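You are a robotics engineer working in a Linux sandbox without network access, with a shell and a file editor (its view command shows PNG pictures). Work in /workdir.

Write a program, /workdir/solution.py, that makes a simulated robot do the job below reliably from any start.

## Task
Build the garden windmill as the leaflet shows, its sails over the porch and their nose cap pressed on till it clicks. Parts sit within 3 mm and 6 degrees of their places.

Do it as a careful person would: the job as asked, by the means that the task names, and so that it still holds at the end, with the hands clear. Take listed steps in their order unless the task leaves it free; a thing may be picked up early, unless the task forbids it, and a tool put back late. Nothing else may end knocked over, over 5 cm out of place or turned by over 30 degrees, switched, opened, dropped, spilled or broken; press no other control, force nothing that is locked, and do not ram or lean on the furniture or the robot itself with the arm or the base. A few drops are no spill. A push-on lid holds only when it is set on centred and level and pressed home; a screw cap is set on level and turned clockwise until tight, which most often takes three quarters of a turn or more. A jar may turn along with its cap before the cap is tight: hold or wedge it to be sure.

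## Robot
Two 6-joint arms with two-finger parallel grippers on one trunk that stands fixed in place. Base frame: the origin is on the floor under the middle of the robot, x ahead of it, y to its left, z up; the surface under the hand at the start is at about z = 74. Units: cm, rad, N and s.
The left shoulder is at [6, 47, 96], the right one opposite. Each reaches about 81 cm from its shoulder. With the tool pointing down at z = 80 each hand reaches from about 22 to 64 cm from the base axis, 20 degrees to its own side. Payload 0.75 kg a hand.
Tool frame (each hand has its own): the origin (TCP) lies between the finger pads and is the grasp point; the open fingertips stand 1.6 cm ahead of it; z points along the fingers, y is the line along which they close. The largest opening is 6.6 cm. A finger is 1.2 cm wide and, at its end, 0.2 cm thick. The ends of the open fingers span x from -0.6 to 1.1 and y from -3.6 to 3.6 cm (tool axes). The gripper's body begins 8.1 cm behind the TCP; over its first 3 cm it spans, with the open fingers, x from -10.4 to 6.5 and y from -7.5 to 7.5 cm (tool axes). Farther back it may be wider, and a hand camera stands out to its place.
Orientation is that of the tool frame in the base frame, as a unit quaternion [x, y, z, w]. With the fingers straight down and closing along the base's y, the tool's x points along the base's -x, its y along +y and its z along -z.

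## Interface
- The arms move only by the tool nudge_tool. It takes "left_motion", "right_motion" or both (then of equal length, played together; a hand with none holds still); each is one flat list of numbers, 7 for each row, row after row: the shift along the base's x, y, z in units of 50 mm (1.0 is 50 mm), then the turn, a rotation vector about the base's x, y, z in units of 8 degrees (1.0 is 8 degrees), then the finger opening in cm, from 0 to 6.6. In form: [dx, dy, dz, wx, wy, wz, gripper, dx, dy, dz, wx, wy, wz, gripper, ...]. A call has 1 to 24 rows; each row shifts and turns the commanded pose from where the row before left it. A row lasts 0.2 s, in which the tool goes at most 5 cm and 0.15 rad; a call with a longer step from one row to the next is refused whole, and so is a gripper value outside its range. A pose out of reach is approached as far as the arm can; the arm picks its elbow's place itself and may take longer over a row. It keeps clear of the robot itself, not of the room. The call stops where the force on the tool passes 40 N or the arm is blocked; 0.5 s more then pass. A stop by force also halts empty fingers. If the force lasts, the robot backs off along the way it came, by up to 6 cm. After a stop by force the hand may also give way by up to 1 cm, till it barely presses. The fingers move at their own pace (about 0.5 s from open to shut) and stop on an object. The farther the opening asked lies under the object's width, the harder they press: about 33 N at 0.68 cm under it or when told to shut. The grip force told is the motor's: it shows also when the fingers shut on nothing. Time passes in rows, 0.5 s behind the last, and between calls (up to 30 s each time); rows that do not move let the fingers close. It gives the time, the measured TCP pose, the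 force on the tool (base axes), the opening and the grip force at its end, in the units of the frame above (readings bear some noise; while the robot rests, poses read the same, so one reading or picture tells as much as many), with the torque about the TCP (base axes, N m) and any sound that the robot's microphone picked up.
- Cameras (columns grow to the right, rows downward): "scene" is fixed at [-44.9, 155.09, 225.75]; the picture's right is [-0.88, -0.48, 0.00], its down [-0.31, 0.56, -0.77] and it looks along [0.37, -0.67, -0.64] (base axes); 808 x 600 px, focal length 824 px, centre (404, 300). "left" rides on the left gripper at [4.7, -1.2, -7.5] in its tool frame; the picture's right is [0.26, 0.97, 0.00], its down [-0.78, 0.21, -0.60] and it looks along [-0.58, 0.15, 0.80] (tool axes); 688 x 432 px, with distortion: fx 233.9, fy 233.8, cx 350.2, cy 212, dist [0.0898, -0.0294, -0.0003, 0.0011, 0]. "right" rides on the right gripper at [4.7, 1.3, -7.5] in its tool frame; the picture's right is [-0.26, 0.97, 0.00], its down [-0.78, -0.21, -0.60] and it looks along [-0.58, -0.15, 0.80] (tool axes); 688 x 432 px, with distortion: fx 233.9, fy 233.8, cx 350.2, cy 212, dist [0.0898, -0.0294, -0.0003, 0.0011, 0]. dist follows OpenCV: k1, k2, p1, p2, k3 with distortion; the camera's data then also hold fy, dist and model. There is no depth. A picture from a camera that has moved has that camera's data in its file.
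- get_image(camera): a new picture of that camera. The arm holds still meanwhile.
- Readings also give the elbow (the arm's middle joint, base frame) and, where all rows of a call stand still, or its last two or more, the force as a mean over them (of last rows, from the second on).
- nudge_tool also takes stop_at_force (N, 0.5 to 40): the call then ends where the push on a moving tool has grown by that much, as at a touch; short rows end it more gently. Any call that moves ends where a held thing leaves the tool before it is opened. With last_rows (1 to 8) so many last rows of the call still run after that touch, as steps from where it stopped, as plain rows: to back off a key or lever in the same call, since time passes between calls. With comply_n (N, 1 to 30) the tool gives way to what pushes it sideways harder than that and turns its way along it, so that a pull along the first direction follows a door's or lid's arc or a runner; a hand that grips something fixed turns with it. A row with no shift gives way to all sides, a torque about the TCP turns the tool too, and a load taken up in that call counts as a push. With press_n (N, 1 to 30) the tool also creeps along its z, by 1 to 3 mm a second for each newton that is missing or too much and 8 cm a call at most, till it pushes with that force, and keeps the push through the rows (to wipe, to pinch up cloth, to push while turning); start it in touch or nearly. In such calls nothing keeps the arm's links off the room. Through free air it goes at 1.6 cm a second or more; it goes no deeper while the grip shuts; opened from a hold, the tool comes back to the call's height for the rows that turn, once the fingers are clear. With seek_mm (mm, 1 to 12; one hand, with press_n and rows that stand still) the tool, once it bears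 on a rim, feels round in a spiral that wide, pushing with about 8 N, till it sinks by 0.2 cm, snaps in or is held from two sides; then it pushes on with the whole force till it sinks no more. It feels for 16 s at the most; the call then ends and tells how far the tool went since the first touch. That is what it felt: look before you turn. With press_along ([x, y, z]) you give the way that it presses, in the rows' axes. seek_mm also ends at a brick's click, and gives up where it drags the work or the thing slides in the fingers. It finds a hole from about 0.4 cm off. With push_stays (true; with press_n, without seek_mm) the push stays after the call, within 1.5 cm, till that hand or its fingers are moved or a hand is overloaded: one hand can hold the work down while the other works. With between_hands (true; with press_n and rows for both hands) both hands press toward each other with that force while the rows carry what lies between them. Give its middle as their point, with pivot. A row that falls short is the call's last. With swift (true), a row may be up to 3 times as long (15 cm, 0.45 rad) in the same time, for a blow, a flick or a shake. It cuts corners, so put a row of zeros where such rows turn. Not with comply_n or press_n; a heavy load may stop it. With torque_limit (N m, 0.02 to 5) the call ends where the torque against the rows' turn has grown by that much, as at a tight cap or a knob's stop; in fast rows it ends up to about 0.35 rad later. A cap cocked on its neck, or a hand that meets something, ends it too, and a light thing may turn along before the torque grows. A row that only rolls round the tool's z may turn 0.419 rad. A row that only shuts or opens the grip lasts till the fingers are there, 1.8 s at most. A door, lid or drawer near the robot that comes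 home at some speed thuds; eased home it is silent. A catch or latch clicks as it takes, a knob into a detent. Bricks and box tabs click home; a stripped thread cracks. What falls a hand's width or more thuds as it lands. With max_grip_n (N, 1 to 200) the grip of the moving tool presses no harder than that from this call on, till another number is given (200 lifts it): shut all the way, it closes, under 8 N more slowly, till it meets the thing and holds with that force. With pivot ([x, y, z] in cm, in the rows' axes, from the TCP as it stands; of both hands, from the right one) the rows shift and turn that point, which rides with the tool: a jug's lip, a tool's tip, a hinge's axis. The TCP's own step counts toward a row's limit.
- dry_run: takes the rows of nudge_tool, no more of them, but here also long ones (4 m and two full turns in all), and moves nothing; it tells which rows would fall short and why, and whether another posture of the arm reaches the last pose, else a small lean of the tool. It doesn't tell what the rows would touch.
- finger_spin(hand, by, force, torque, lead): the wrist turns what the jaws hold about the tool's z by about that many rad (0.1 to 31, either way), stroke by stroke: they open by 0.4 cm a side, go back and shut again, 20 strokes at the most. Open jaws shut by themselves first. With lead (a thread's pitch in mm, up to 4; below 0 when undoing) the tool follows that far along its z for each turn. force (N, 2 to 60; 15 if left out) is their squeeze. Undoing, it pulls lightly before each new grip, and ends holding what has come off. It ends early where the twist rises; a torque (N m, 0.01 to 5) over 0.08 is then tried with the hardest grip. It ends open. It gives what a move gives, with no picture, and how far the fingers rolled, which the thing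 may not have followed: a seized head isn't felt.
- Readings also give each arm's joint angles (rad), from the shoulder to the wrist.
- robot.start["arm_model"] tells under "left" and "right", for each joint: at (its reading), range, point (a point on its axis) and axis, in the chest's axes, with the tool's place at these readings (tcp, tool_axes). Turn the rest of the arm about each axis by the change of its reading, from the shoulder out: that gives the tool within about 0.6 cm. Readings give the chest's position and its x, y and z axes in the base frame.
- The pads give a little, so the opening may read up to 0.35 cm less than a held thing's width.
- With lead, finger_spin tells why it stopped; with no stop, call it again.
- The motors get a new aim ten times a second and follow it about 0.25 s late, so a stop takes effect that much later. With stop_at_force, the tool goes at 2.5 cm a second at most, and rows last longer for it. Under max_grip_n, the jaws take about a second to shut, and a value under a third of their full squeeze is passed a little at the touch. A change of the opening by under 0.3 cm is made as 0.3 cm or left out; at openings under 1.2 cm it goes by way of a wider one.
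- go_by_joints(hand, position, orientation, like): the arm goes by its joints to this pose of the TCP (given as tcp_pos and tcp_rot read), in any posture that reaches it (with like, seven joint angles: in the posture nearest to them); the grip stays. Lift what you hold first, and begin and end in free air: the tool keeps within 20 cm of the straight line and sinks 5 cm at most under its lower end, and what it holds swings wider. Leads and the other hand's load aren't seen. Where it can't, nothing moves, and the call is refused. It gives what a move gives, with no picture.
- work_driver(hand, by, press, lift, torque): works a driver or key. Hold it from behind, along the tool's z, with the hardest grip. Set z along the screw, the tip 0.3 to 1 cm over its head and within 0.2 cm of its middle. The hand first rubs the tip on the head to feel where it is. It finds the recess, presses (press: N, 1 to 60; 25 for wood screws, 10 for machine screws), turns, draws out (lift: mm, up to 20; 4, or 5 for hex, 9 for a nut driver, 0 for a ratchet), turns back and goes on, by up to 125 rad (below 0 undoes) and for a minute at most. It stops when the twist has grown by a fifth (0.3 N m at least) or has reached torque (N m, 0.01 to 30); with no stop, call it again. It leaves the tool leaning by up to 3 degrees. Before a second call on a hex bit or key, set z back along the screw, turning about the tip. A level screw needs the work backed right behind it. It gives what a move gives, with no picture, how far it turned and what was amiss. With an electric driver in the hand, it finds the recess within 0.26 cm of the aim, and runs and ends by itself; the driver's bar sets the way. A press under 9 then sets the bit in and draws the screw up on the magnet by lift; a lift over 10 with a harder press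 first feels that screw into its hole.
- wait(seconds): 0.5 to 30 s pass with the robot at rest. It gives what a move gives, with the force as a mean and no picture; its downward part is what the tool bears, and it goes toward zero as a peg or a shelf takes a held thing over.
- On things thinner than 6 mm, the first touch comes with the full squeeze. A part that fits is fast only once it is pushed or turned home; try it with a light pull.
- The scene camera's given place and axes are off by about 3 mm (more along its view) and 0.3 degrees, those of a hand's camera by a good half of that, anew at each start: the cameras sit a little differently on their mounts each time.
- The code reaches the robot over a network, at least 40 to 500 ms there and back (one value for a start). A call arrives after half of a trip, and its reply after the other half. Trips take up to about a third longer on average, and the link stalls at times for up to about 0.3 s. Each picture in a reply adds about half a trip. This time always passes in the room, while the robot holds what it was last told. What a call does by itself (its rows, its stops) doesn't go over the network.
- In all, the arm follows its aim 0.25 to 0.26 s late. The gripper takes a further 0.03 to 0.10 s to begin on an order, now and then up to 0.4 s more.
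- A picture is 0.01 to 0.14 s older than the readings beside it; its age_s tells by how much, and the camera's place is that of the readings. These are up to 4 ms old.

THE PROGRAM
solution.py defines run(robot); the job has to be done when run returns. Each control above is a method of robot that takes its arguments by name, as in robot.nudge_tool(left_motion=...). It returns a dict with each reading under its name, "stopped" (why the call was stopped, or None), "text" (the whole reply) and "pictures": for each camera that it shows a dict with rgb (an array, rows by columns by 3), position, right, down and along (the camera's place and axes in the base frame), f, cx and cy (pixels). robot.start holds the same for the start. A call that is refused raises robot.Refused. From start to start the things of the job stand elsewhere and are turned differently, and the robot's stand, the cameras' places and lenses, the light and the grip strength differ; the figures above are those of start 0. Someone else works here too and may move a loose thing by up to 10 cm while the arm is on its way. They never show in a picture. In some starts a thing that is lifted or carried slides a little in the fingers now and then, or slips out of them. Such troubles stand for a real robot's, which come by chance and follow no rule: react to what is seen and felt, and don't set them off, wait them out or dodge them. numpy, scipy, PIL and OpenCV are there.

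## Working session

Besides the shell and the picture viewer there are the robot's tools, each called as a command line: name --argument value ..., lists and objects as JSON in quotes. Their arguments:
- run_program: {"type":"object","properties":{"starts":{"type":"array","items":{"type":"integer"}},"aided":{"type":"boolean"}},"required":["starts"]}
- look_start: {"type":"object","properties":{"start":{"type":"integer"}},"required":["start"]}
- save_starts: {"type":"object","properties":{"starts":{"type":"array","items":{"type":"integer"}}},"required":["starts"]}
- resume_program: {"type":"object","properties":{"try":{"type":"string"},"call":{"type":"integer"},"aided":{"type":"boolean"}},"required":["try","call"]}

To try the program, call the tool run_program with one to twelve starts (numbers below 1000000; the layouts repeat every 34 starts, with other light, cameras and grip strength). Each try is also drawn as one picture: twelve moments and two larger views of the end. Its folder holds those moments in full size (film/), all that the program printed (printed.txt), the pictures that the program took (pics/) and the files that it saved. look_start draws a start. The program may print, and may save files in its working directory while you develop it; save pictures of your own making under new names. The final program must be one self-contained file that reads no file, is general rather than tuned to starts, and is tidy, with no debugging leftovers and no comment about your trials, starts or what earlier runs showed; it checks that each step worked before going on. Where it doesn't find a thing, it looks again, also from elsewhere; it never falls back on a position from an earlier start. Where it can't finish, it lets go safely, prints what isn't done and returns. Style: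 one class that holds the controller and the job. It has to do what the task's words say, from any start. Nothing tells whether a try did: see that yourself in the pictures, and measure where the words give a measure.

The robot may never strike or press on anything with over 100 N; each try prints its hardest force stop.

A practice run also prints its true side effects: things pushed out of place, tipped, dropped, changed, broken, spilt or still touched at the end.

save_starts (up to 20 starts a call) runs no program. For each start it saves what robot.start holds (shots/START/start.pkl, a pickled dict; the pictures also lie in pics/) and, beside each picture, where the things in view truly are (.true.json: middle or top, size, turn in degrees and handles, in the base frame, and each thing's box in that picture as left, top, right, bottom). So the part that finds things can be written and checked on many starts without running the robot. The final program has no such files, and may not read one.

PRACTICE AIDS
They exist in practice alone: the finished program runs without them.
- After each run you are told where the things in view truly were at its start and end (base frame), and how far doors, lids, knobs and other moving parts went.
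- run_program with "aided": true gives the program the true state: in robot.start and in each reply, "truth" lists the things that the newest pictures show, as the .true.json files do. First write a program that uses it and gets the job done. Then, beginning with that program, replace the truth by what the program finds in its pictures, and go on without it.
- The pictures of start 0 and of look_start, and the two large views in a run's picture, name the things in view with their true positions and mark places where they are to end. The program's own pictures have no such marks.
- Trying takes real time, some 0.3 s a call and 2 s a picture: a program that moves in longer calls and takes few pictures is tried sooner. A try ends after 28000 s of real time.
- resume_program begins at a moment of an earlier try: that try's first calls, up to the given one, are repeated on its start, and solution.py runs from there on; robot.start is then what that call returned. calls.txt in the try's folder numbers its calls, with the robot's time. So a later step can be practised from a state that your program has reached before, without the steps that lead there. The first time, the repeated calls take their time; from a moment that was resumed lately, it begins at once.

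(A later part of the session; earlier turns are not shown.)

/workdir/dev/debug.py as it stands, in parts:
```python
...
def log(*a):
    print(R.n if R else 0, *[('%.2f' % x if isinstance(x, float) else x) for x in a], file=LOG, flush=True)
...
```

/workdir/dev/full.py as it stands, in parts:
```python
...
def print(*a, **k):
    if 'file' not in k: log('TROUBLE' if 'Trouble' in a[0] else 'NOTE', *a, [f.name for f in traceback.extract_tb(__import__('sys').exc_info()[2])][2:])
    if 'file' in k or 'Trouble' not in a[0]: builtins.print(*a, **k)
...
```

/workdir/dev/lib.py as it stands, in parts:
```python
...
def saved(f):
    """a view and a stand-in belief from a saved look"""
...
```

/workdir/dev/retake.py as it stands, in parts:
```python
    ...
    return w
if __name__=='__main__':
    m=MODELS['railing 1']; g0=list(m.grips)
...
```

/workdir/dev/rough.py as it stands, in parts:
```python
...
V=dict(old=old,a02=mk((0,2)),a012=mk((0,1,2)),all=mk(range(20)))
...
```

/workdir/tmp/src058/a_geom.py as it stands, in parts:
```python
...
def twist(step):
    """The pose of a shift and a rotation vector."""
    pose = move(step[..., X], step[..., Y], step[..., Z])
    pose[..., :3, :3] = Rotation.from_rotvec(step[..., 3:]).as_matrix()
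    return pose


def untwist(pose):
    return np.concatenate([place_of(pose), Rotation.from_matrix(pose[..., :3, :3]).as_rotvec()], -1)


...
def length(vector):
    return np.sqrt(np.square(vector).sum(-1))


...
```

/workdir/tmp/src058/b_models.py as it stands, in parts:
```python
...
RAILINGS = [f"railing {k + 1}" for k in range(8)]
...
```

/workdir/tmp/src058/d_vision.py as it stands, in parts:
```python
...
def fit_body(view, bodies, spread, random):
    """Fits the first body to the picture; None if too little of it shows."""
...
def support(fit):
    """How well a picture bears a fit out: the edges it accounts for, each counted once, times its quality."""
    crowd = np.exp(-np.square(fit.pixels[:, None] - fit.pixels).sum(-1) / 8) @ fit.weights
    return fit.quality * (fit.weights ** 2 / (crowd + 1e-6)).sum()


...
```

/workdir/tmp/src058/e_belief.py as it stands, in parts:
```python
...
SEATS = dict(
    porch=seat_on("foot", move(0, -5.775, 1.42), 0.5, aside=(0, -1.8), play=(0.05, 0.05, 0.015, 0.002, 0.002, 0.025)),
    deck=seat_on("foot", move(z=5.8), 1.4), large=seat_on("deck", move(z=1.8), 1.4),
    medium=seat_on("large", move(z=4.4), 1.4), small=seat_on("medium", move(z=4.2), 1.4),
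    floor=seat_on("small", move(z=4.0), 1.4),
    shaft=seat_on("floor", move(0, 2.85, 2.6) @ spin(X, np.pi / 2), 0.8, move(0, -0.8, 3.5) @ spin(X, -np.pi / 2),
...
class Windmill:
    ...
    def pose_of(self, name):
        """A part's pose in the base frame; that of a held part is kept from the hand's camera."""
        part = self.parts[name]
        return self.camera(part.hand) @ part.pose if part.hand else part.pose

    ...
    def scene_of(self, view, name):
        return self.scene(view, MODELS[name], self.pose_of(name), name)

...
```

View /workdir/tmp/a.png

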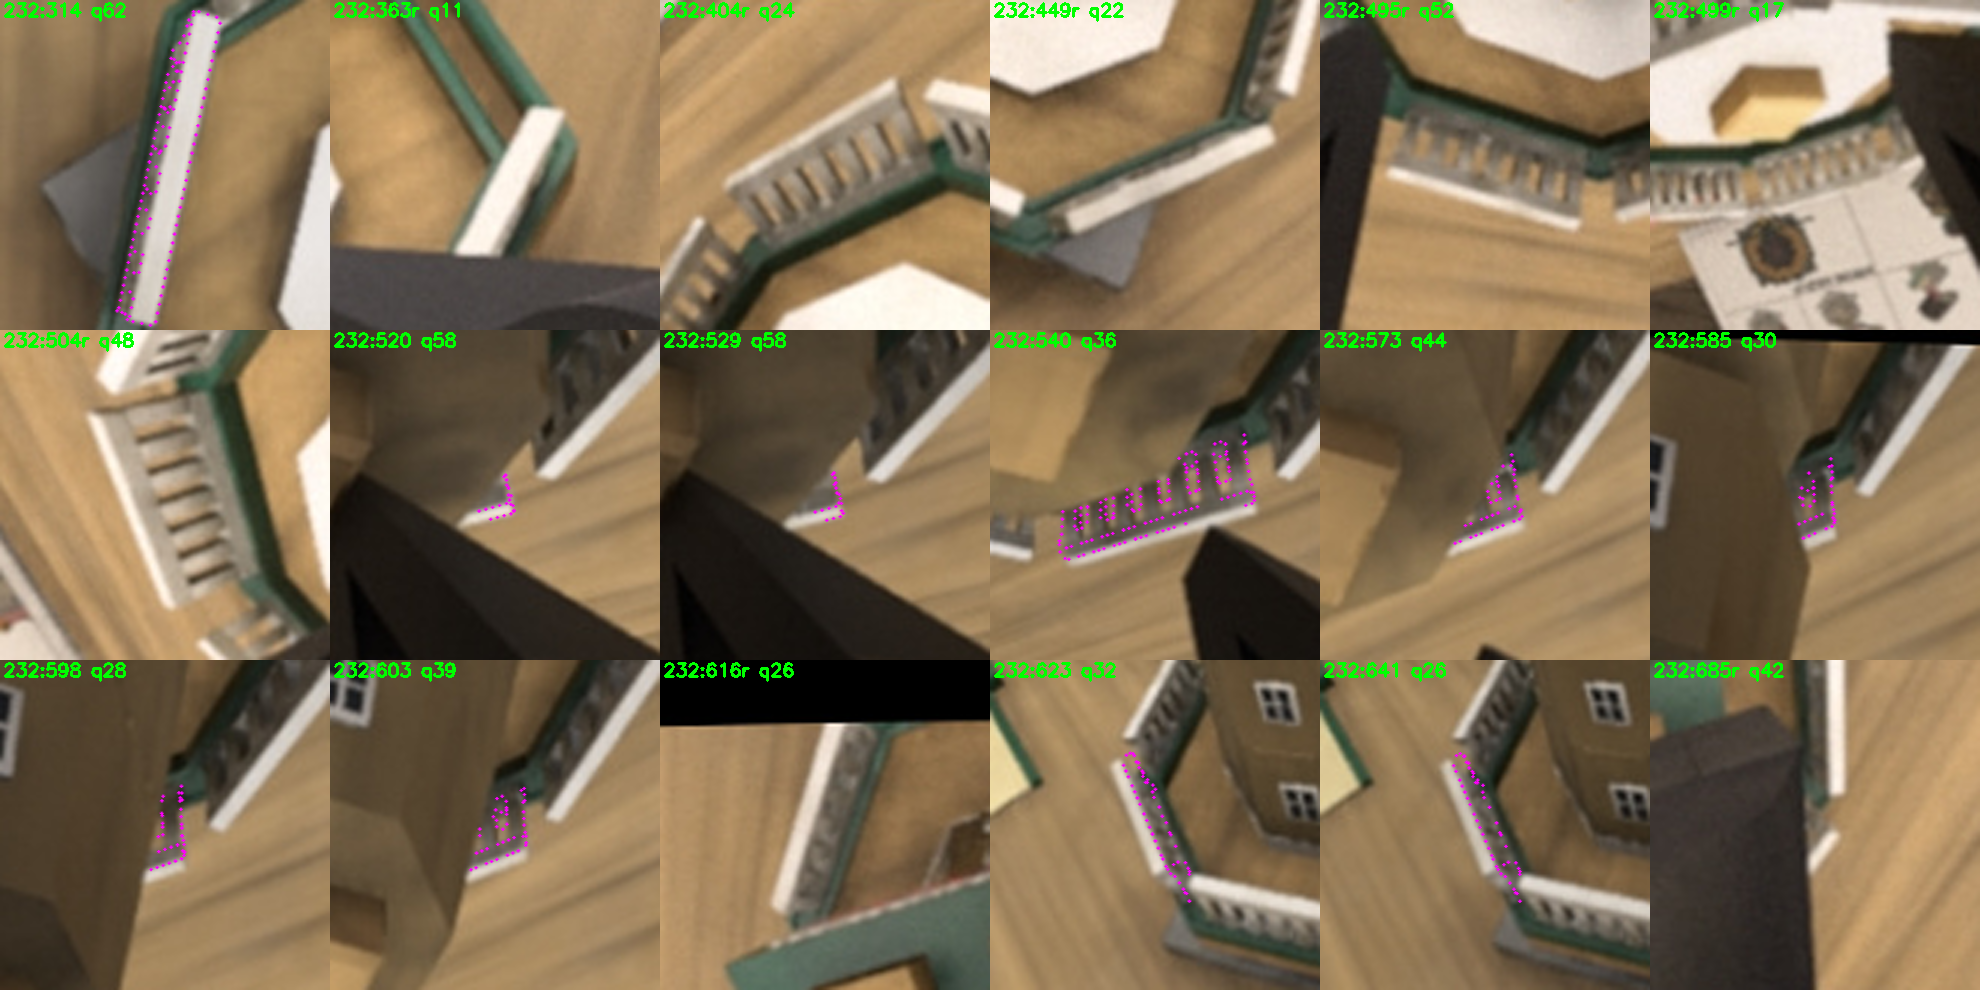

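```bash
cd /workdir && cat dev/lib.py | head -90; echo ------; cat dev/leans.py; echo ------; cat dev/debug.py; echo -----; cat dev/full.py; cat runs/05[0-8]*/log.txt | grep "plan railing" | awk '{print $6, $11}' | sort | uniq -c
```

```text
import os
os.environ.setdefault('OPENBLAS_NUM_THREADS','1')
import glob,pickle,time,sys,json
exec(compile(''.join(open(f).read() for f in sorted(glob.glob(os.environ.get('SRC','/workdir/src')+'/*.py'))),'/workdir/tmp/all.py','exec'))
open('/workdir/tmp/all.py','w').write(''.join(open(f).read() for f in sorted(glob.glob(os.environ.get('SRC','/workdir/src')+'/*.py'))))
np.set_printoptions(precision=2,suppress=True,linewidth=200)
def sdir(s): return glob.glob(f'/workdir/runs/01[567]_start{s}')[0]
def sheet(ims,cols,size,name='/workdir/tmp/a.png'):
    out=[]
    for im in ims:
        s=min(size[0]/im.shape[1],size[1]/im.shape[0]); im=cv2.resize(im,None,fx=s,fy=s,interpolation=cv2.INTER_AREA)
        out.append(cv2.copyMakeBorder(im,0,max(0,size[1]-im.shape[0]),0,max(0,size[0]-im.shape[1]),0)[:size[1],:size[0]])
    while len(out)%cols: out.append(np.zeros_like(out[0]))
    cv2.imwrite(name,np.vstack([np.hstack(out[i:i+cols]) for i in range(0,len(out),cols)]))
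def draw(rgb,pts,box=None,scale=2,label=''):
    """pts: list of (pixels, weights)"""
    if box is None: box=np.array([0,0,rgb.shape[1],rgb.shape[0]])
    box=np.array(box)
    im=cv2.resize(rgb[box[1]:box[3],box[0]:box[2],::-1],None,fx=scale,fy=scale,interpolation=cv2.INTER_CUBIC)
    for uv,w in pts:
        for i,p in enumerate((uv-box[:2]+.5)*scale-.5):
            cv2.circle(im,tuple(int(round(v*16)) for v in p),16,(255,255,0) if w is None or w[i]>0.25 else (255,0,255),-1,cv2.LINE_AA,4)
    cv2.putText(im,label,(4,18),0,.6,(0,255,0),2)
    return im
TRUE={'windmill foot':'foot','porch':'porch','stage deck':'deck','white railing':'railing','large thatched storey':'large','medium thatched storey':'medium','small thatched storey':'small','green cap floor':'floor','windshaft':'shaft','cap roof':'roof','cream sail pair':'cream','red sail pair':'red','red finial':'finial','yellow nose cap':'nose','nose cap':'nose'}
class Fake:
    def __init__(s,n):
        s.start=pickle.load(open(f'/workdir/shots/{n}/start.pkl','rb')); s.k={'left':0,'right':0}; s.n=n; s.truth={}
    def get_image(s,camera):
        r=pickle.load(open(f'{sdir(s.n)}/{camera}{s.k[camera]}.pkl','rb')); s.k[camera]+=1
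        for t in r['truth']:
            s.truth[TRUE.get(t['name'],t['name'])]=upright(*t['centre'][:2],t['foot_top_z'][0],t['yaw']*DEG)
            if t['name'] not in TRUE: s.other=t
        return r
def overlay(w,v,scale=2,box=None,label='',names=None):
    pts=[]; v.pose=w.camera(v.hand,v.joints)
    for n in names or w.parts:
        e=visible_edges(v,w.scene_of(v,n))
        if len(e.pixels)>3: pts.append((e.pixels,edge_strength(v,e,1).max(1)))
    return draw(v.rgb,pts,box,scale,label)
def state(run,call=None):
    d='/workdir/runs/'+run.replace('_','_start'); f=d+'/state%04d.pkl'%call if call else sorted(glob.glob(d+'/state*.pkl'))[-1]
    w=Windmill.__new__(Windmill); n,d=pickle.load(open(f,'rb')); vars(w).update(d)
    w.failures = getattr(w, 'failures', [])
    for a in w.arms.values(): a.push = np.resize(a.push, 6)
    for n, p in w.parts.items():
        if hasattr(p, 'seated'): p.seat = 'SEATS' if p.seated else 'HOLDERS' if p.on in FIXTURES else None; del p.seated
        p.model, p.seat = MODELS[n], p.seat and (SEATS[p.seat[1]] if isinstance(p.seat, tuple) else globals()[p.seat][n])
    return w
def why(w,st,show=10):
    names=[next((n for n,m in MODELS.items() if m.bulk is o[0]),'?') for o in st.obstacles]
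    for i in np.argsort(st.table.ravel())[:show]:
        h,k,g=np.unravel_index(i,st.table.shape); G=st.thing.grips[g]; hand=HANDS[h]
        if np.isinf(st.table[h,k,g]): break
        Q=w.joints_for(hand,drawn_back(st.tools[k,g],st.out,np.array([0,.4,1])[:,None]*STAND_OFF))
        c={n:w.clearance(hand,Q,hand_balls(G.opening),o,True).min() for n,o in [('-',[]),('self',[(st.thing.bulk,st.poses[k])])]+[(n,[o]) for n,o in zip(names,st.obstacles)]}
        n=min(c,key=c.get); print(hand,k,'w',G.width,'tilt',round(np.arcsin(G.pose[Z,X])/DEG),'cost %.2f'%st.table[h,k,g],n,round(c[n],2),Q[0])
def saved(f):
    """a view and a stand-in belief from a saved look"""
    if '/' not in f: r,c=f.rsplit('_',1); f='/workdir/runs/%s/v%04d.pkl'%(r.replace('_','_start'),int(c))
    d=pickle.load(open(f,'rb')); rgb=np.ascontiguousarray(cv2.imread(f[:-3]+'jpg')[...,::-1])
    v=Bag(rgb=rgb,f=d['f'],centre=d['centre'],pose=d['pose'],light=d['light'],hand=d['hand'],free=cv2.imdecode(d['free'],0),arm=d['arm'],parts=d['parts'],q={n:q for n,_,q in d['pts']},
          tone=tones(cv2.GaussianBlur(rgb.astype(np.float32),(0,0),0.6)),plain=cv2.GaussianBlur(plain_tones(rgb),(0,0),0.6))
    v.whole=cv2.erode((rgb.max(2)>0).astype(np.uint8),np.ones((9,9)),borderValue=0)
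    v.jaws=[(JAW,inv(v.arm.mount)@np.diag([1,s,1,1])@move(y=v.arm.width/2)) for s in (1,-1)]
    v.wood=likeness(v,v.tone,np.array(PAINTS['table']),np.float32(1))
    w=Windmill.__new__(Windmill); w.parts={n:Bag(model=MODELS[n],pose=p,hand=None) for n,p in d['parts'].items()}; w.random=np.random.default_rng(0)
    return w,v
def grips(w,st):
  for k in range(min(len(st.poses),4)):
    print(k,place_of(st.poses[k]),*[[(G.width,round(np.arcsin(G.pose[Z,X])/DEG)) for g,G in enumerate(st.thing.grips) if np.isfinite(st.table[h,k,g]) and w.has_room(st,h,k,g)][:12] for h in (0,1)])
def st0(run):
    d='/workdir/runs/'+run.replace('_','_start'); f=sorted(glob.glob(d+'/state*.pkl'))[0]
    w=Windmill.__new__(Windmill); n,d=pickle.load(open(f,'rb')); vars(w).update(d)
    for n, p in w.parts.items(): p.model, p.seat = MODELS[n], p.seat and (SEATS[p.seat[1]] if isinstance(p.seat, tuple) else globals()[p.seat][n])
    return w
def topmap(w,scale=5,label=''):
    im=np.full((int(80*scale),int(150*scale),3),255,np.uint8)
    px=lambda p:np.c_[(75-p[:,1])*scale,(92-p[:,0])*scale].astype(np.int32)
    cv2.polylines(im,[px(apply(w.table,np.array([(1,1,0),(1,-1,0),(-1,-1,0),(-1,1,0)])*TABLE_HALF))],True,(0,0,0))
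    cv2.line(im,(0,int((92-17.8)*scale)),(im.shape[1],int((92-17.8)*scale)),(255,0,0))
    for n in sorted(w.parts,key=lambda n:w.pose_of(n)[2,3]):
        for c,_ in MODELS[n].bulk.shapes:
            h=cv2.convexHull(px(apply(w.pose_of(n),c))); cv2.fillConvexPoly(im,h,[min(255,v)*.9 for v in PAINTS[MODELS[n].key][::-1]]); cv2.polylines(im,[h],True,(0,0,0))
    cv2.putText(im,label,(4,18),0,.6,(0,0,255),2)
    return im
def rawpic(run,call):
    d='/workdir/runs/'+run.replace('_','_start'); jp=sorted(glob.glob(d+'/v*.jpg')); js=[f for f in sorted(glob.glob(d+'/pics/*.json'),key=lambda f:int(f.split('/')[-1].split('_')[0])) if 'true' not in f and not f.split('/')[-1].startswith('000')]
    f=js[jp.index(d+'/v%04d.jpg'%call)]; p=json.load(open(f)); p['rgb']=cv2.imread(f[:-4]+'png')[...,::-1].copy(); return f.split('_')[-1][:-5],p
def feed(w,run,call):
------
"""leans.py RUN start...: wide-prior fits of the tilted railings in the looks after the tilts"""
exec(open('/workdir/dev/lib.py').read())
import re
for s in sys.argv[2:]:
    d=f'/workdir/runs/{sys.argv[1]}_start{s}'; T=re.findall(r'(\d+) TILT (railing \d) (\S+)',open(d+'/log.txt').read())
    for c,n,a in T:
        out=[]
        for f in sorted(glob.glob(d+'/v*.pkl')):
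            if int(f[-8:-4])>int(c)+12:
                w,v=saved(f)
                if n not in v.q: continue
                fit=max([fit_body(v,w.scene_of(v,n),np.diag(np.square([.03,.06,.03,.1,.005,.005])),w.random) for _ in range(3)],key=lambda f:support(f) if f else 0)
                if fit and len(fit.weights)>40:
                    P=inv(w.pose_of('deck')@SEATS[n].pose)@w.pose_of(n)
                    out.append('%d:%+.2f(%d>%d)'%(int(f[-8:-4]),untwist(P@twist(fit.step))[3],v.q[n]*100,fit.quality*100))
        print(s,n,a,*out[:4],'...',*out[4:][-2:])
------

# ---- dev harness
import pickle, time, os, traceback
np.set_printoptions(precision=2, suppress=True, linewidth=220)
class Counted:
    def __init__(s, r, n=0): s.r, s.n, s.start, s.Refused, s.last = r, n, r.start, r.Refused, r.start
    truth = (); watch = ()
    def __getattr__(s, k):
        def f(**kw):
            s.n += 1
            out = getattr(s.r, k)(**kw)
            if k != 'get_image': s.last = out
            elif 'truth' in out: s.truth = out['truth']
            for l in out['text'].split('\n'):
                if k != 'get_image' and not l.startswith(('time', 'left_', 'right_', 'chest', 'left joints', 'right joints', 'stops so far')): log('NOTE', l[:160])
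            return out
        return f
LOG = open('log.txt', 'w'); R = None
def log(*a):
    print(R.n if R else 0, *[('%.2f' % x if isinstance(x, float) else x) for x in a], file=LOG, flush=True)
Windmill.trace = lambda s, *a: (a[0] != 'cand' or R.n > 40) and log(*a)
_look, _snap = Windmill.look, Windmill.snap
def look(w, hand, *a, **k):
    v = _look(w, hand, *a, **k); v.pose = w.camera(hand)
    pts = [(n, visible_edges(v, w.scene_of(v, n)).pixels.astype(np.float32), f.quality) for n, f in v.fits.items() if f]
    pickle.dump(dict(pts=pts, pose=v.pose, f=v.f, centre=v.centre, light=v.light, hand=hand, arm=Bag(**{**vars(w.arms[hand]),'view':None}), free=cv2.imencode('.png', v.free)[1],
                     parts={n: w.pose_of(n) for n in w.parts}), open('v%04d.pkl' % R.n, 'wb'))
    log('  look', hand, ' '.join('%s:%d' % (n[:3] + n[8:], f.quality * 100) for n, f in v.fits.items() if f))
    for n in R.watch:
        if n in w.parts and R.truth:
            m = w.parts[n].model; c = apply(w.pose_of(n), [(m.low + m.high) / 2])[0]; t = min(R.truth, key=lambda t: length(t['centre'] - c))
            if length(t['centre'] - c) < 2.5: log('    true', t['name'][-8:], t['centre'], t['yaw'], t['tilt'], t['foot_top_z'], 'err', c - t['centre'])
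    return v
def snap(w, hand):
    v = _snap(w, hand); cv2.imwrite('v%04d.jpg' % R.n, v.rgb[..., ::-1], [cv2.IMWRITE_JPEG_QUALITY, 95, cv2.IMWRITE_JPEG_SAMPLING_FACTOR, cv2.IMWRITE_JPEG_SAMPLING_FACTOR_444]); return v
Windmill.look, Windmill.snap = look, snap
_edge = Windmill.edge_to; EDGE = open('edge.txt', 'w')
def edge(w, hand, joints, *a):
    arm = w.arms[hand]; start, before = arm.joints.copy(), arm.aim.copy(); out = _edge(w, hand, joints, *a)
    print(R.n, hand, (arm.load or 'none').split()[0], traceback.extract_stack()[-2].name, *['%.5f' % x for x in np.r_[start, joints, arm.joints, before, arm.aim, R.last[hand + '_wrist_force'], R.last[hand + '_moment']]], file=EDGE, flush=True); return out
Windmill.edge_to = edge
_drive = Windmill.drive; PUSH = open('push.txt', 'w')
def drive(w, **aims):
    try: return _drive(w, **aims)
    finally:
        for h in aims:
            a = w.arms[h]
            if a.push.any(): print(R.n, h, *['%.4f' % x for x in np.r_[a.joints, np.array(aims[h])[-1], a.push, R.last[h + '_wrist_force'], R.last[h + '_moment']]], file=PUSH, flush=True)
Windmill.drive = drive
def save(w, tag):
    d = {k: v for k, v in vars(w).items() if k != 'robot' and not callable(v)}
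    d['parts'] = {n: Bag(**{**vars(p), 'model': None, 'seat': p.seat and next((('SEATS', k) for k in SEATS if SEATS[k] is p.seat), 'HOLDERS')}) for n, p in w.parts.items()}
    pickle.dump((R.n, d), open('state%04d.pkl' % R.n, 'wb')); log('=====', tag, 'cpu', round(time.process_time()))
def begin(robot, resume=None):
    global R
    R = Counted(robot)
    if not resume or 'arm_model' in robot.start and robot.start.get('time', 1) == 0: return Windmill(R)
    if isinstance(resume, list):
        def miss(f):
            arms = pickle.load(open(f, 'rb'))[1]['arms']
            if 'left_tcp_pos' in robot.start: return sum(length(place_of(SHOULDERS[h] @ joint_frames(arms[h].joints)[-1]) - robot.start[h + '_tcp_pos']) for h in HANDS)
            return sum(length(place_of(SHOULDERS[h] @ joint_frames(arms[h].joints)[-1] @ arms[h].told_mount) - p['position']) for h, p in robot.start['pictures'].items() if h in HANDS)
        resume = min(['/workdir/runs/%s_start%s/state%04d.pkl' % (*r.split('_')[:2], int(r.split('_')[2])) for r in resume], key=miss)
    R.which = int(resume.split('_start')[1].split('/')[0])
    w = Windmill.__new__(Windmill); R.n, d = pickle.load(open(resume, 'rb')); vars(w).update(d); w.robot = R
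    w.failures = getattr(w, 'failures', [])
    for a in w.arms.values(): a.push = np.resize(a.push, 6)
    for n, p in w.parts.items():
        if hasattr(p, 'seated'): p.seat = 'SEATS' if p.seated else 'HOLDERS' if p.on in FIXTURES else None; del p.seated
        p.model, p.seat = MODELS[n], p.seat and (SEATS[p.seat[1]] if isinstance(p.seat, tuple) else globals()[p.seat][n])
    return w
-----

_advance = Windmill.advance
def advance(w, n): save(w, n); return _advance(w, n)
Windmill.advance = advance
_place = Windmill.place_foot
def place(w): save(w, 'site'); return _place(w)
Windmill.place_foot = place
import builtins
def print(*a, **k):
    if 'file' not in k: log('TROUBLE' if 'Trouble' in a[0] else 'NOTE', *a, [f.name for f in traceback.extract_tb(__import__('sys').exc_info()[2])][2:])
    if 'file' in k or 'Trouble' not in a[0]: builtins.print(*a, **k)
def run(robot):
    w = begin(robot)
    try: w.build()
    except Exception as e: log('FAIL', e, traceback.format_exc()[-900:])
    save(w, 'end')
    768 deck 0.50
     33 deck 5.40
```

```bash
cd /workdir && grep -n "^def " src/d_vision.py && sed -n '/^def visible_edges/,/^def far_fit/p' src/d_vision.py
```

```text
8:def tones(rgb):
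15:def plain_tones(rgb):
20:def project(view, points):
25:def rays_of(view, pixels):
29:def on_level(view, pixels, height):
35:def find_table(views):
54:def ahead(points):
59:def lookup(image, pixels):
65:def blank_out(view, mask, corners, margin):
75:def camera_pose(picture):
81:def develop(picture):
100:def cast(bodies, rays):
125:def shaded(hit, up):
132:def likeness(view, seen, colours, facing):
142:def gloss_likeness(view, seen, colours, facing):
148:def templates(thing, rest=np.eye(4)):
183:def match(view, template, poses, stride=1):
195:def search(views, thing, rest, random, allowed):
239:def all_pixels(rows, columns):
243:def as_expected(view, bodies):
252:def relief(obstacles, point):
260:def sunk_in(chart, thing, poses):
267:def tumbled(thing, poses, chart, scale, random):
275:def search_fallen(views, thing, last, chart, random):
285:def visible_edges(view, bodies, most=900):
318:def changes_across(image, edges, reach):
326:def edge_strength(view, edges, reach):
338:def rough_fit(view, edges, spread, random):
356:def fine_fit(view, edges, spread, drift):
383:def fit_body(view, bodies, spread, random):
402:def support(fit):
408:def far_fit(view, bodies, noise, upset, least, random):
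420:def edge_credit(view, bodies):
426:def mismatches(view, scenes, region):
def visible_edges(view, bodies, most=900):
    """At most so many points on the edges of the first body that should show, with the change of tone due there.

    Across the outline of a near body any change will do, since the hands' shadows and the background are not known.
    """
    thing, pose = bodies[0]
    points, tangents = apply(pose, thing.points), thing.tangents @ pose[:3, :3].T
    flat = points[:, :2] / np.maximum(points[:, 2:], 1e-3)
    along = tangents[:, :2] - flat * tangents[:, 2:]
    span = length(along) * 0.16 * view.f / np.maximum(points[:, Z], 1e-3)
    span *= (points[:, Z] > 2) & (lookup(view.free, project(view, points)) > 0)
    pitch = max(2.5, span.sum() / most)
    used = np.flatnonzero(np.diff(np.cumsum(span) // pitch, prepend=0))
    used = used[cast(bodies, np.c_[flat[used], np.ones(len(used))]).depth > 0.998 * points[used, Z] - 0.03]
    points, flat, along = points[used], flat[used], unit(along[used])
    normals = np.c_[-along[:, 1], along[:, 0]]
    beside = np.vstack([flat + pixels / view.f * normals for pixels in (-1.5, -0.05, 0.05, 1.5)])
    hit = cast(bodies, np.c_[beside, np.ones(len(beside))])
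    due = np.split(tones(np.minimum(shaded(hit, view.pose[Z, :3])[0] * view.light, 270)), 4)
    paint, normal, body = (np.split(values, 4) for values in (hit.paint, hit.normal, hit.body))
    step = (due[3] + due[2] - due[1] - due[0]) / 2
    smooth = (paint[1] == paint[2]).all(1) & ((normal[1] * normal[2]).sum(1) > 0.85)
    outline = (body[1] != body[2]) & (body[0] != body[3]) & (length(points) < 29)
    shows = (((due[3] - due[0]) * (due[2] - due[1])).sum(1) > 0.005) & ~smooth | outline
    points, normals, step, outline = points[shows], normals[shows], step[shows], outline[shows]
    slope = np.c_[normals, -(normals * flat[shows]).sum(1)] * view.f / points[:, 2:] @ pose[:3, :3]
    return Bag(pixels=project(view, points), normals=normals, step=step, level=(due[1] + due[2])[shows, 0] / 2,
               anyhow=np.maximum(outline, 0.15 * (np.minimum(body[1], body[2])[shows] < 0)),
               due=np.clip(np.square(step).sum(1) / 0.05, 0.4 * outline, 1),
               shadowed=np.interp(length(points), (13, 20), (0.7, 0.2)),
               motion=np.c_[slope, np.cross(apply(inv(pose), points), slope)])


def changes_across(image, edges, reach):
    """The pixels at each half step across each edge, and how much the image changes there."""
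    line = edges.pixels[:, None] + np.arange(-reach - 1, reach + 1.1, 0.5)[:, None] * edges.normals[:, None]
    along = edges.normals[:, None, ::-1] * (1, -1)
    profile = sum(lookup(image, line + side * along) for side in (-0.7, 0.7)) / 2
    return line[:, 2:-2], profile[:, 4:] - profile[:, :-4]


def edge_strength(view, edges, reach):
    """From 0 to 1 at each half pixel across each edge: how much the picture shows that edge there."""
    line, change = changes_across(view.tone, edges, reach)
    change[..., 0] *= np.clip(edges.level[:, None] / (lookup(view.tone, line)[..., 0] + 1e-3), 1, 2)
    size, hue = length(change), edges.step[:, None, 1:]
    agreement = np.clip((change * unit(edges.step)[:, None]).sum(-1) / (size + 1e-6), 0, 1) ** 2
    by_hue = np.clip(((change[..., 1:] * hue).sum(-1) + 0.01) / (0.4 * np.square(hue).sum(-1) + 0.01), 0, 1)
    size *= np.maximum(np.maximum(agreement, by_hue * edges.shadowed[:, None]), edges.anyhow[:, None])
    size *= lookup(view.free, line)
    return size ** 2 / (size ** 2 + (0.04 + 0.18 * length(edges.step))[:, None] ** 2)


def rough_fit(view, edges, spread, random):
    """The twist, drawn from this covariance, that lays most edges on edges of the picture."""
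    root = np.linalg.cholesky(spread + 1e-12 * np.eye(6))
    motion = edges.motion @ root
    scatter = np.percentile(length(motion), 80)
    reach = int(min(3.5 * scatter + 2, 36))
    some = slice(None, None, len(motion) // 130 + 1)
    strength = edge_strength(view, Bag(**{key: value[some] for key, value in vars(edges).items()}), reach)
    best, scale, rows = np.zeros((1, 6)), 1.3, np.arange(len(strength))
    while scale * scatter > 0.4:
        blurred = cv2.GaussianBlur(strength, (0, 1), max(0.6 * scale * scatter, 0.5))
        tries = np.vstack([best, best[random.integers(len(best), size=400)] + scale * random.normal(size=(400, 6))])
        columns = np.clip(np.rint(2 * (tries @ motion[some].T + reach)), 0, 4 * reach).astype(int)
        score = blurred[rows, columns].mean(1) * np.exp(-0.006 * np.square(tries).sum(1))
        best, scale = tries[np.argsort(-score)[:6]], 0.6 * scale
    return root @ best[0]


def fine_fit(view, edges, spread, drift):
    """Robust least squares on the edges near by, for a body that has gone `drift` from its prior.

    Gives the further twist, what the picture alone tells of it, and the share of edges found.
    The seventh unknown is how far bright surfaces bleed over dark ones.
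    """
    strength, size = edge_strength(view, edges, 3), length(changes_across(view.plain, edges, 3)[1])
    a, b, c = size[:, :-2], size[:, 1:-1], size[:, 2:]
    peak = (b > a) & (b >= c)
    offsets = np.arange(-2.5, 2.6, 0.5) + 0.25 * (c - a) / np.maximum(2 * b - a - c, 1e-6) * peak
    motion = np.c_[edges.motion, np.tanh(2 * edges.step[:, 0])]
    prior = np.zeros((7, 7))
    prior[:6, :6], prior[6, 6] = inv(spread + 1e-10 * np.eye(6)), 1 / 0.15 ** 2
    step, rows = np.zeros(7), np.arange(len(motion))
    for width in (2.0, 1.4, 1.0, 0.8, 0.8):
        weights = peak * strength[:, 1:-1] / (1 + ((offsets - (motion @ step)[:, None]) / width) ** 2) ** 2
        chosen = weights.argmax(1)
        weighted = motion.T * weights[rows, chosen] * 1.5
        information, pull = weighted @ motion, weighted @ offsets[rows, chosen]
        step = np.linalg.solve(information + prior, pull - prior[:, :6] @ drift)
    seen = weights.max(1)
    share = information[:6, 6] / (information[6, 6] + prior[6, 6])
    return Bag(step=step[:6], information=information[:6, :6] - np.outer(share, information[6, :6]),
               pull=pull[:6] - share * pull[6], weights=seen, quality=seen.sum() / np.maximum(seen, edges.due).sum(),
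               pixels=edges.pixels + offsets[rows, chosen, None] * edges.normals)


def fit_body(view, bodies, spread, random):
    """Fits the first body to the picture; None if too little of it shows."""
    (thing, pose), drift = bodies[0], np.zeros(6)
    edges = visible_edges(view, bodies)
    for turn in range(5):
        if len(edges.pixels) < 10:
            return None
        if turn == 0 and np.einsum("ij,jk,ik->i", edges.motion, spread, edges.motion).mean() > 1:
            step = rough_fit(view, edges, spread, random)
        else:
            fit = fine_fit(view, edges, spread, drift)
            step = fit.step
            if turn == 4 or np.abs(edges.motion @ step).max() < 1.2:
                fit.pull, fit.step = fit.pull + fit.information @ drift, drift + step
                return fit
        drift = drift + step
        edges = visible_edges(view, [(thing, pose @ twist(drift))] + bodies[1:])


def support(fit):
    """How well a picture bears a fit out: the edges it accounts for, each counted once, times its quality."""
    crowd = np.exp(-np.square(fit.pixels[:, None] - fit.pixels).sum(-1) / 8) @ fit.weights
    return fit.quality * (fit.weights ** 2 / (crowd + 1e-6)).sum()


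def far_fit(view, bodies, noise, upset, least, random):
```

```bash
cd /workdir && cat > dev/lean2.py <<'EOF'
"""lean2.py RUN_START name from to: lean-only wide-prior fits"""
exec(open('/workdir/dev/lib.py').read())
def lean(w,v,n,S=(.04,.05,.04,.08,.005,.01)):
    fit=max([fit_body(v,w.scene_of(v,n),np.diag(np.square(S)),w.random) for _ in range(2)],key=lambda f:support(f) if f else 0)
    if not fit: return None
    P=untwist(inv(w.pose_of('deck')@SEATS[n].pose)@w.pose_of(n)@twist(fit.step)); h=np.array([0,1,0,-3.2,0,0])
    sig=np.sqrt(h@inv(np.diag(np.square(S)**-1.)+0.1*fit.information)@h)
    return h@P,sig,fit
if __name__=='__main__' and len(sys.argv)>2:
    d='/workdir/runs/'+sys.argv[1].replace('_','_start'); n=sys.argv[2].replace('-',' ')
    for f in sorted(glob.glob(d+'/v*.pkl')):
        if int(sys.argv[3])<=int(f[-8:-4])<=int(sys.argv[4]):
            w,v=saved(f)
            if n in v.q and (r:=lean(w,v,n)) and len(r[2].weights)>30:
                print('%d%s:%+.2f~%.2f(%d>%d)'%(int(f[-8:-4]),v.hand[0],r[0],r[1],v.q[n]*100,r[2].quality*100),end=' ')
EOF
python dev/lean2.py 058_232 railing-2 310 760
```

```text
314l:+0.03~0.02(62>62) 315r:+0.01~0.05(48>49) 329l:+0.08~0.11(37>35) 331r:+0.02~0.03(52>56) 332l:+0.06~0.11(35>31) 336r:+0.03~0.03(51>54) 340r:+0.03~0.03(52>53) 343r:+0.03~0.03(56>54) 349r:-0.35~0.03(39>43) 353r:-0.37~0.03(44>46) 356r:-0.38~0.03(42>45) 362l:-0.24~0.13(40>43) 363r:-0.38~0.03(11>47) 367l:-0.31~0.08(40>41) 371l:-0.32~0.07(42>47) 379r:-0.33~0.07(44>45) 384r:-0.32~0.07(43>42) 388r:-0.32~0.07(43>41) 391r:-0.32~0.07(45>44) 394r:-0.33~0.07(45>44) 397r:-0.32~0.07(45>44) 403l:-0.34~0.04(16>57) 404r:-0.34~0.07(24>45) 408l:-0.27~0.07(52>53) 417l:-0.36~0.07(46>49) 419r:-0.37~0.03(46>55) 420l:-0.36~0.08(43>44) 424r:-0.38~0.03(47>48) 425l:-0.36~0.09(43>41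) 428r:-0.38~0.03(45>50) 429l:-0.35~0.09(43>42) 432r:-0.38~0.03(47>51) 433l:-0.35~0.09(41>43) 436r:-0.38~0.03(49>49) 437l:-0.36~0.10(39>42) 439r:-0.38~0.03(49>48) 440l:-0.33~0.10(39>40) 442r:-0.38~0.03(49>51) 443l:-0.33~0.10(38>38) 449r:-0.39~0.03(22>56) 461l:-0.38~0.03(31>47) 463r:-0.37~0.04(43>49) 464l:-0.38~0.03(42>47) 468r:-0.37~0.04(45>46) 469l:-0.36~0.03(48>49) 472r:-0.37~0.04(46>49) 473l:-0.37~0.04(46>46) 475r:-0.37~0.04(47>47) 476l:-0.37~0.05(47>48) 478r:-0.37~0.04(47>47) 479l:-0.38~0.05(47>49) 481r:-0.36~0.04(44>45) 482l:-0.37~0.05(45>46) 487l:-0.38~0.03(32>45) 488r:-0.37~0.04(43>47) 495r:-0.36~0.06(52>51) 499r:-0.09~0.23(17>20) 504r:-0.31~0.07(48>49) 535l:-0.23~0.24(38>42) 540l:-0.38~0.07(36>59) 573l:-0.38~0.09(44>57) 585l:-0.36~0.10(30>40) 589l:-0.33~0.13(37>43) 592l:-0.36~0.12(31>46) 598l:-0.36~0.10(28>48) 603l:-0.38~0.09(39>51) 616r:-0.39~0.04(26>47) 618l:-0.38~0.05(29>42) 619r:-0.39~0.04(25>44) 623l:-0.38~0.05(32>50) 624r:-0.38~0.03(25>48) 627l:-0.38~0.05(32>47) 628r:-0.39~0.03(24>49) 634l:-0.38~0.05(33>45) 635r:-0.38~0.03(24>44) 640r:-0.38~0.04(23>44) 641l:-0.38~0.05(26>46) 689r:-0.37~0.08(31>48) 697r:-0.37~0.07(38>46) 701r:-0.37~0.06(29>39) 738r:-0.37~0.03(36>39) 741r:-0.37~0.03(34>41) 746r:+0.14~0.05(35>34) 750r:+0.12~0.05(28>25) 754r:+0.15~0.06(31>29) 758r:+0.23~0.07(4>32) 
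```

```bash
cd /workdir && cat > dev/lean3.py <<'EOF'
"""lean3.py glob: wide-prior lean of all railings in the inspection looks"""
import sys; A=sys.argv[1:]; sys.argv=sys.argv[:1]
exec(open('/workdir/dev/lean2.py').read())
import re
allv=[]
for g in A:
  for d in sorted(glob.glob('/workdir/runs/'+g)):
    L=[l for l in open(d+'/log.txt') if ' look ' in l or 'unseen' in l]
    for i,l in enumerate(L):
        if 'unseen' in l:
            calls=[int(x.split()[0]) for x in L[i-2:i]]; out=[]
            try: V=[saved(d+'/v%04d.pkl'%c) for c in calls]
            except Exception as e: print(d,e); continue
            for n in RAILINGS:
                w=V[-1][0]
                if n not in w.parts or 'deck' not in w.parts: continue
                b=untwist(inv(w.pose_of('deck')@SEATS[n].pose)@w.pose_of(n)); 
                if length(b[:3])>1: continue
                b=b[1]-3.2*b[3]
                R=[r for w,v in V if n in v.q and (r:=lean(w,v,n)) and r[2].quality>.25]
                W=np.array([r[1]**-2 for r in R]+[0.25**-2]); m=W@([r[0] for r in R]+[0])/W.sum(); s=W.sum()**-.5
                allv.append((m,s))
                if abs(m)>.15 or s>.12 or abs(b)>.15: out.append('%s:%+.2f~%.2f b%+.2f'%(n[-1],m,s,b))
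            print(d[-12:],calls,re.sub(r"railing |'",'',l.split('unseen')[1].strip()),*out,flush=True)
allv=np.array(allv); print(np.histogram(np.abs(allv[allv[:,1]<.12,0]),np.arange(0,.5,.04))[0])
EOF
time python dev/lean3.py '058*' '055*'
```

```text
058_start229 [513, 516] [] 4:+0.03~0.13 b+0.07
058_start229 [1082, 1085] []
058_start230 [685, 689] []
058_start230 [1145, 1148] [nose, finial]
058_start231 [282, 285] []
058_start232 [491, 495] [6, 7] 2:-0.34~0.06 b-0.34
058_start232 [981, 984] [porch, 2, nose, finial] 2:-0.34~0.05 b+0.02
058_start233 [571, 574] [4]
058_start233 [1072, 1075] [6]
058_start234 [650, 654] []
058_start234 [1170, 1173] [nose, finial]
058_start235 [798, 802] []
058_start235 [1297, 1300] []
058_start236 [604, 607] []
058_start236 [1097, 1100] [porch, nose, finial]
058_start237 [567, 570] []
058_start237 [1063, 1066] [1, 4, finial]
058_start238 [698, 702] [8]
058_start238 [1162, 1165] [porch, roof, nose, finial]
058_start239 [643, 646] [5, 6]
058_start239 [1150, 1153] [6]
058_start240 [639, 643] []
058_start240 [1113, 1116] [finial]
055_start205 [595, 598] []
055_start205 [1125, 1129] [3, 6]
055_start206 [625, 629] []
055_start206 [934, 937] [porch, roof]
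055_start206 [1589, 1592] [red, nose, finial]
055_start207 [703, 706] []
055_start207 [1203, 1206] [3, 6, nose, finial]
055_start208 [627, 630] []
055_start208 [1125, 1128] [nose, finial]
055_start209 [624, 627] []
055_start209 [1126, 1129] []
055_start210 [790, 794] []
055_start210 [1279, 1282] [nose, finial]
055_start211 [481, 484] []
055_start211 [915, 918] []
055_start212 [650, 654] [1, 7]
055_start212 [1159, 1162] [2, 3, 6]
055_start213 [672, 675] []
055_start213 [1154, 1157] [finial]
055_start214 [483, 486] []
055_start214 [1103, 1106] [porch, 1] 2:+0.35~0.03 b+0.33
055_start214 [1149, 1153] [2, 8] 2:+0.36~0.03 b+0.09
055_start215 [558, 561] []
055_start215 [1072, 1076] [6]
055_start216 [209, 212] []
055_start216 [653, 657] []
055_start216 [803, 806] [porch]
055_start216 [1227, 1230] [finial]
[332  54   0   1   0   0   0   0   3   1   0   0]
real	0m17.416s
user	0m17.162s
sys	0m0.060s
```

```bash
cd /workdir && sed -n '148,284p' src/d_vision.py; cat dev/drops.py; cat dev/ed.py
```

```text
def templates(thing, rest=np.eye(4)):
    """For each line of sight, points on and around a thing that rests so.

    A row holds the point, the thing's colour there or next to it, how much that surface faces the light,
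    whether the point is on the thing, and whether it bears the key paint.
    """
    key = rest.round(2).tobytes()
    if key not in thing.templates:
        corners, rows, random = apply(rest, thing.corners), [], np.random.default_rng(0)
        middle = (corners.min(0) + corners.max(0)) / 2
        for sight in SIGHTS:
            eye = move(*(middle + (30 + thing.radius) * sight)) @ spin(Z, np.arctan2(sight[Y], sight[X]))
            eye = eye @ spin(Y, np.arccos(sight[Z]) + np.pi)
            flat = project(Bag(f=1, centre=0), apply(inv(eye), corners))
            step = np.sqrt(np.ptp(flat, axis=0).prod()) / 36
            halo = round(0.012 / step) + 1
            grid = np.stack(np.meshgrid(*(np.arange(low - 2 * halo * step, high + 2 * halo * step, step)
                                          for low, high in zip(flat.min(0), flat.max(0))), [1.0]), -1)
            hit = cast([(thing, inv(eye) @ rest)], grid.reshape(-1, 3))
            away, nearest = distance_transform_edt(hit.body.reshape(grid.shape[:2]) < 0, return_indices=True)
            away, nearest = away.ravel(), np.ravel_multi_index(nearest, away.shape).ravel()
            used = np.flatnonzero((away == 0) | ((away > halo) & (away <= 2 * halo)))
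            colours, facing = shaded(hit, eye[Z, :3])
            _, group, sizes = np.unique(hit.paint[used] @ (1, 1e3, 1e6) + 0.5 * (facing[used] > 0.5),
                                        return_inverse=True, return_counts=True)
            share = np.cumsum(sizes[np.sort(group)] ** -0.5)
            order = np.lexsort((random.random(len(used)), group))
            drawn = used[order[np.searchsorted(share, (np.arange(120) + 0.5) / 120 * share[-1])]]
            source = nearest[drawn]
            rows.append(np.c_[apply(eye, grid.reshape(-1, 3)[drawn] * hit.depth[source, None]), colours[source],
                              facing[source], away[drawn] == 0, (hit.paint[drawn] == PAINTS[thing.key]).all(1)])
        thing.templates[key] = np.array(rows, np.float32)
    return thing.templates[key]


def match(view, template, poses, stride=1):
    """How much a picture speaks for a thing at each pose; what it doesn't show counts nothing."""
    poses = inv(view.pose) @ poses
    toward_eye = -np.einsum("nij,ni->nj", poses[:, :3, :3], place_of(poses)) - template[0, :, :3].mean(0)
    rows = template[(toward_eye @ SIGHTS.T).argmax(1), ::stride]
    pixels = project(view, apply(poses.astype(np.float32), rows[..., :3]))
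    like = gloss_likeness(view, lookup(view.tone, pixels), rows[..., 3:6], rows[..., 6])
    ground = lookup(view.ground, pixels)
    vote = 0.6 * (like - ground - 0.02) / (like + ground + 0.02) + 0.4 * (like - ground)
    return (np.where(rows[..., 7] > 0, vote, -np.maximum(vote, 0)) * lookup(view.unclaimed, pixels)).mean(1)


def search(views, thing, rest, random, allowed):
    """The likeliest poses of a thing on the table by its colours, each with the pictures that show it best."""
    template = templates(thing, rest)
    marks = template[template[..., 8 if template[..., 8].any() else 7] > 0]
    typical = marks[marks[:, 6].argsort()[[len(marks) // 3, len(marks) * 5 // 6]]]
    seeds, scores = [np.zeros((0, 3))], [np.zeros(0)]
    for view in views:
        like = np.maximum(*(gloss_likeness(view, view.tone[::2, ::2], mark[3:6], mark[6]) for mark in typical))
        like = (like - view.ground[::2, ::2]) * view.unclaimed[::2, ::2]
        pixels = np.argwhere(like > 0.1)[:, ::-1] * 2
        pixels = pixels[allowed(on_level(view, pixels, TABLE + marks[:, Z].mean()))]
        if not len(pixels):
            continue
        _, cell, crowd = np.unique(pixels // 24 @ (1, 99), return_inverse=True, return_counts=True)
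        chance = like[pixels[:, 1] // 2, pixels[:, 0] // 2].astype(float) ** 2 / np.sqrt(crowd[cell])
        count = min(8 * len(pixels), 800 + 3000 // len(views))
        pixels = pixels[random.choice(len(pixels), count, p=chance / chance.sum())]
        mark, yaw = marks[random.integers(len(marks), size=count), None, :3], random.uniform(-np.pi, np.pi, count)
        places = on_level(view, pixels, TABLE + mark[:, 0, Z]) - apply(spin(Z, yaw), mark)[:, 0]
        seeds.append(np.c_[places[:, :2], yaw])
        scores.append(np.where(allowed(places), match(view, template, standing(seeds[-1]), 3), -1))
    seeds = np.vstack(seeds)[np.argsort(-np.concatenate(scores))]
    spread = np.array([0.5 + 0.15 * thing.radius, 0.5 + 0.15 * thing.radius, 0.12 + 1 / thing.radius])

    def shown(view, spot):
        return lookup(view.unclaimed, project(view, apply(inv(view.pose) @ standing(spot), template[0, :, :3]))).mean()

    def size_in(view, spot):
        return shown(view, spot) / length(place_of(view.pose - standing(spot)))

    while len(seeds):
        near = length(seeds[:, :2] - seeds[0, :2]) < 2 + 0.6 * thing.radius
        spots, seeds = seeds[near][:6], seeds[~near]
        nearest = sorted(views, key=lambda view: -size_in(view, spots[0]))[:3]
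        for scale in (1, 0.8, 0.6, 0.4, 0.3, 0.2, 0.12, 0.07):
            tries = np.repeat(spots[:max(1, round(6 * scale))], 20, axis=0)
            tries[1:] += random.normal(size=tries[1:].shape) * spread * scale
            tries = np.vstack([tries, spots[0] + np.outer(np.arange(1, 8), (0, 0, np.pi / 4))])
            score = sum(match(view, template, standing(tries)) for view in nearest)
            spots = tries[np.argsort(-score)]
        yield Bag(score=score.max() / (0.3 + sum(shown(view, spots[0]) for view in nearest)),
                  pose=standing(spots[0]) @ rest, views=[view for view in nearest if shown(view, spots[0]) > 0.25])


def all_pixels(rows, columns):
    return np.argwhere(np.ones((rows, columns)))[:, ::-1]


def as_expected(view, bodies):
    """From 0 to 1 at each pixel: how well the picture agrees with these (solids, pose) on the table."""
    tone = view.tone[::2, ::2]
    rays = rays_of(view, 2 * all_pixels(*tone.shape[:2]))
    hit = cast([(solids, inv(view.pose) @ pose) for solids, pose in bodies], rays)
    like = gloss_likeness(view, tone.reshape(-1, 3), *shaded(hit, view.pose[Z, :3]))
    return cv2.resize(like.reshape(tone.shape[:2]), view.free.shape[::-1])


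def relief(obstacles, point):
    """The heights of the table and of what stands on it round a point, as a picture from far above."""
    chart = Bag(pose=move(*point[:2], 1000) @ spin(X, np.pi), f=3000, centre=np.array([90, 90]))
    hit = cast([(solids, inv(chart.pose) @ pose) for solids, pose in obstacles], rays_of(chart, all_pixels(180, 180)))
    chart.heights = np.maximum(1000 - hit.depth, TABLE).reshape(180, 180).astype(np.float32)
    return chart


def sunk_in(chart, thing, poses):
    """How deep a thing at each pose is sunk into a relief, but for a few points that may be at an opening."""
    points = apply(poses, thing.bulk.points)
    heights = lookup(chart.heights, project(chart, apply(inv(chart.pose), points)))
    return np.percentile(heights - points[..., Z], 96, axis=-1)


def tumbled(thing, poses, chart, scale, random):
    """The poses stirred at random, then put at heights at which the thing may lie on that relief."""
    poses = poses @ twist(random.normal(size=(len(poses), 6)) * scale * (2, 2, 1, 0.3, 0.3, 0.3))
    poses = poses[poses[:, Z, Z] > 0.75]
    sunk = sunk_in(chart, thing, poses)
    return shifted(poses, np.outer(sunk - np.clip(sunk, -1.6, 0.2), UP))


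def search_fallen(views, thing, last, chart, random):
    """A likely pose, by its colours, of a thing that has fallen from `last` onto a relief."""
    poses = np.array([upright(*place_of(last), yaw_of(last))] * 10)
    for scale in np.geomspace(1, 0.05, 10):
        poses = tumbled(thing, np.repeat(poses, 30, axis=0), chart, scale, random)
        score = sum(match(view, templates(thing), poses) for view in views)
        poses = poses[np.argsort(0.01 * length(place_of(poses - last)[:, :2]) - score)[:10]]
    return poses[0]


DR = np.random.default_rng(); PLAN = {n: DR.choice(['hover', 'above', 'way'], p=[.45, .3, .25]) for n in ['deck', 'large', 'medium', 'small', 'floor', 'roof', 'cream', 'red'] if DR.random() < 0.33}
def spill(w, hand, when):
    a = w.arms[hand]
    if a.load and PLAN.get(a.load) == when:
        del PLAN[a.load]; log('DROP', a.load, when, place_of(w.pose_of(a.load)), w.pose_of(a.load)[Z, Z])
        try: w.set_jaws(hand, min(a.width + 1.0, WIDEST))
        finally: a.width = 0
        raise RuntimeError('forced drop')
_hover, _follow = Windmill.hover, Windmill.follow
def hover(w, hand, seat, *a):
    if seat.on and not seat.yields: spill(w, hand, 'above')
    if seat.on and PLAN.get(w.arms[hand].load) == 'hover' and not seat.yields:
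        w.glide(hand, w.over_seat(hand, seat, np.r_[DR.normal(size=2) * 0.2, seat.rim + 0.4])); spill(w, hand, 'hover')
    return _hover(w, hand, seat, *a)
def follow(w, hand, postures, pace):
    n = w.arms[hand].load
    if pace == 2.5 and n in PLAN and (PLAN[n] == 'way' or n in SAILS):
        PLAN[n] = 'way'; _follow(w, hand, postures[:max(2, int(len(postures) * DR.uniform(0.15, 0.8)))], pace); spill(w, hand, 'way')
    return _follow(w, hand, postures, pace)
Windmill.hover, Windmill.follow = hover, follow
PATIENCE = 5
import re
def sub(f,old,new,count=1):
    p='/workdir/src/'+f+'.py' if '/' not in f else f; s=open(p).read()
    assert old in s, (f,old[:70])
    open(p,'w').write(s.replace(old,new) if count==0 else s.replace(old,new,count))
def put(f,new,after=None):
    """replace (or insert after `after`) each def in `new`"""
    p='/workdir/src/'+f+'.py'; s=open(p).read()
    ind=re.match(r'\n*( *)',new).group(1)
    def span(name):
        m=re.search(r'^(%s@\w+\n)?%sdef %s\(.*?(?=^%s\S|^\S|\Z)'%(ind,ind,name,ind),s,re.S|re.M)
        return m and m.span()
    for m in re.finditer(r'^(?:%s@\w+\n)?%sdef (\w+)\(.*?(?=^%s\S|\Z)'%(ind,ind,ind),new,re.S|re.M):
        name=m.group(1); body=m.group(0).rstrip()+('\n\n' if ind else '\n\n\n'); sp=span(name)
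        if sp: s=s[:sp[0]]+body+s[sp[1]:]
        else:
            e=span(after)[1] if after else len(s); s=s[:e]+body+s[e:]
        after=name
    open(p,'w').write(s)
def drop(f,name,ind='    '):
    p='/workdir/src/'+f+'.py'; s=open(p).read()
    m=re.search(r'^(%s@\w+\n)?%sdef %s\(.*?(?=^%s\S|^\S|\Z)'%(ind,ind,name,ind),s,re.S|re.M)
    open(p,'w').write(s[:m.start()]+s[m.end():])
```

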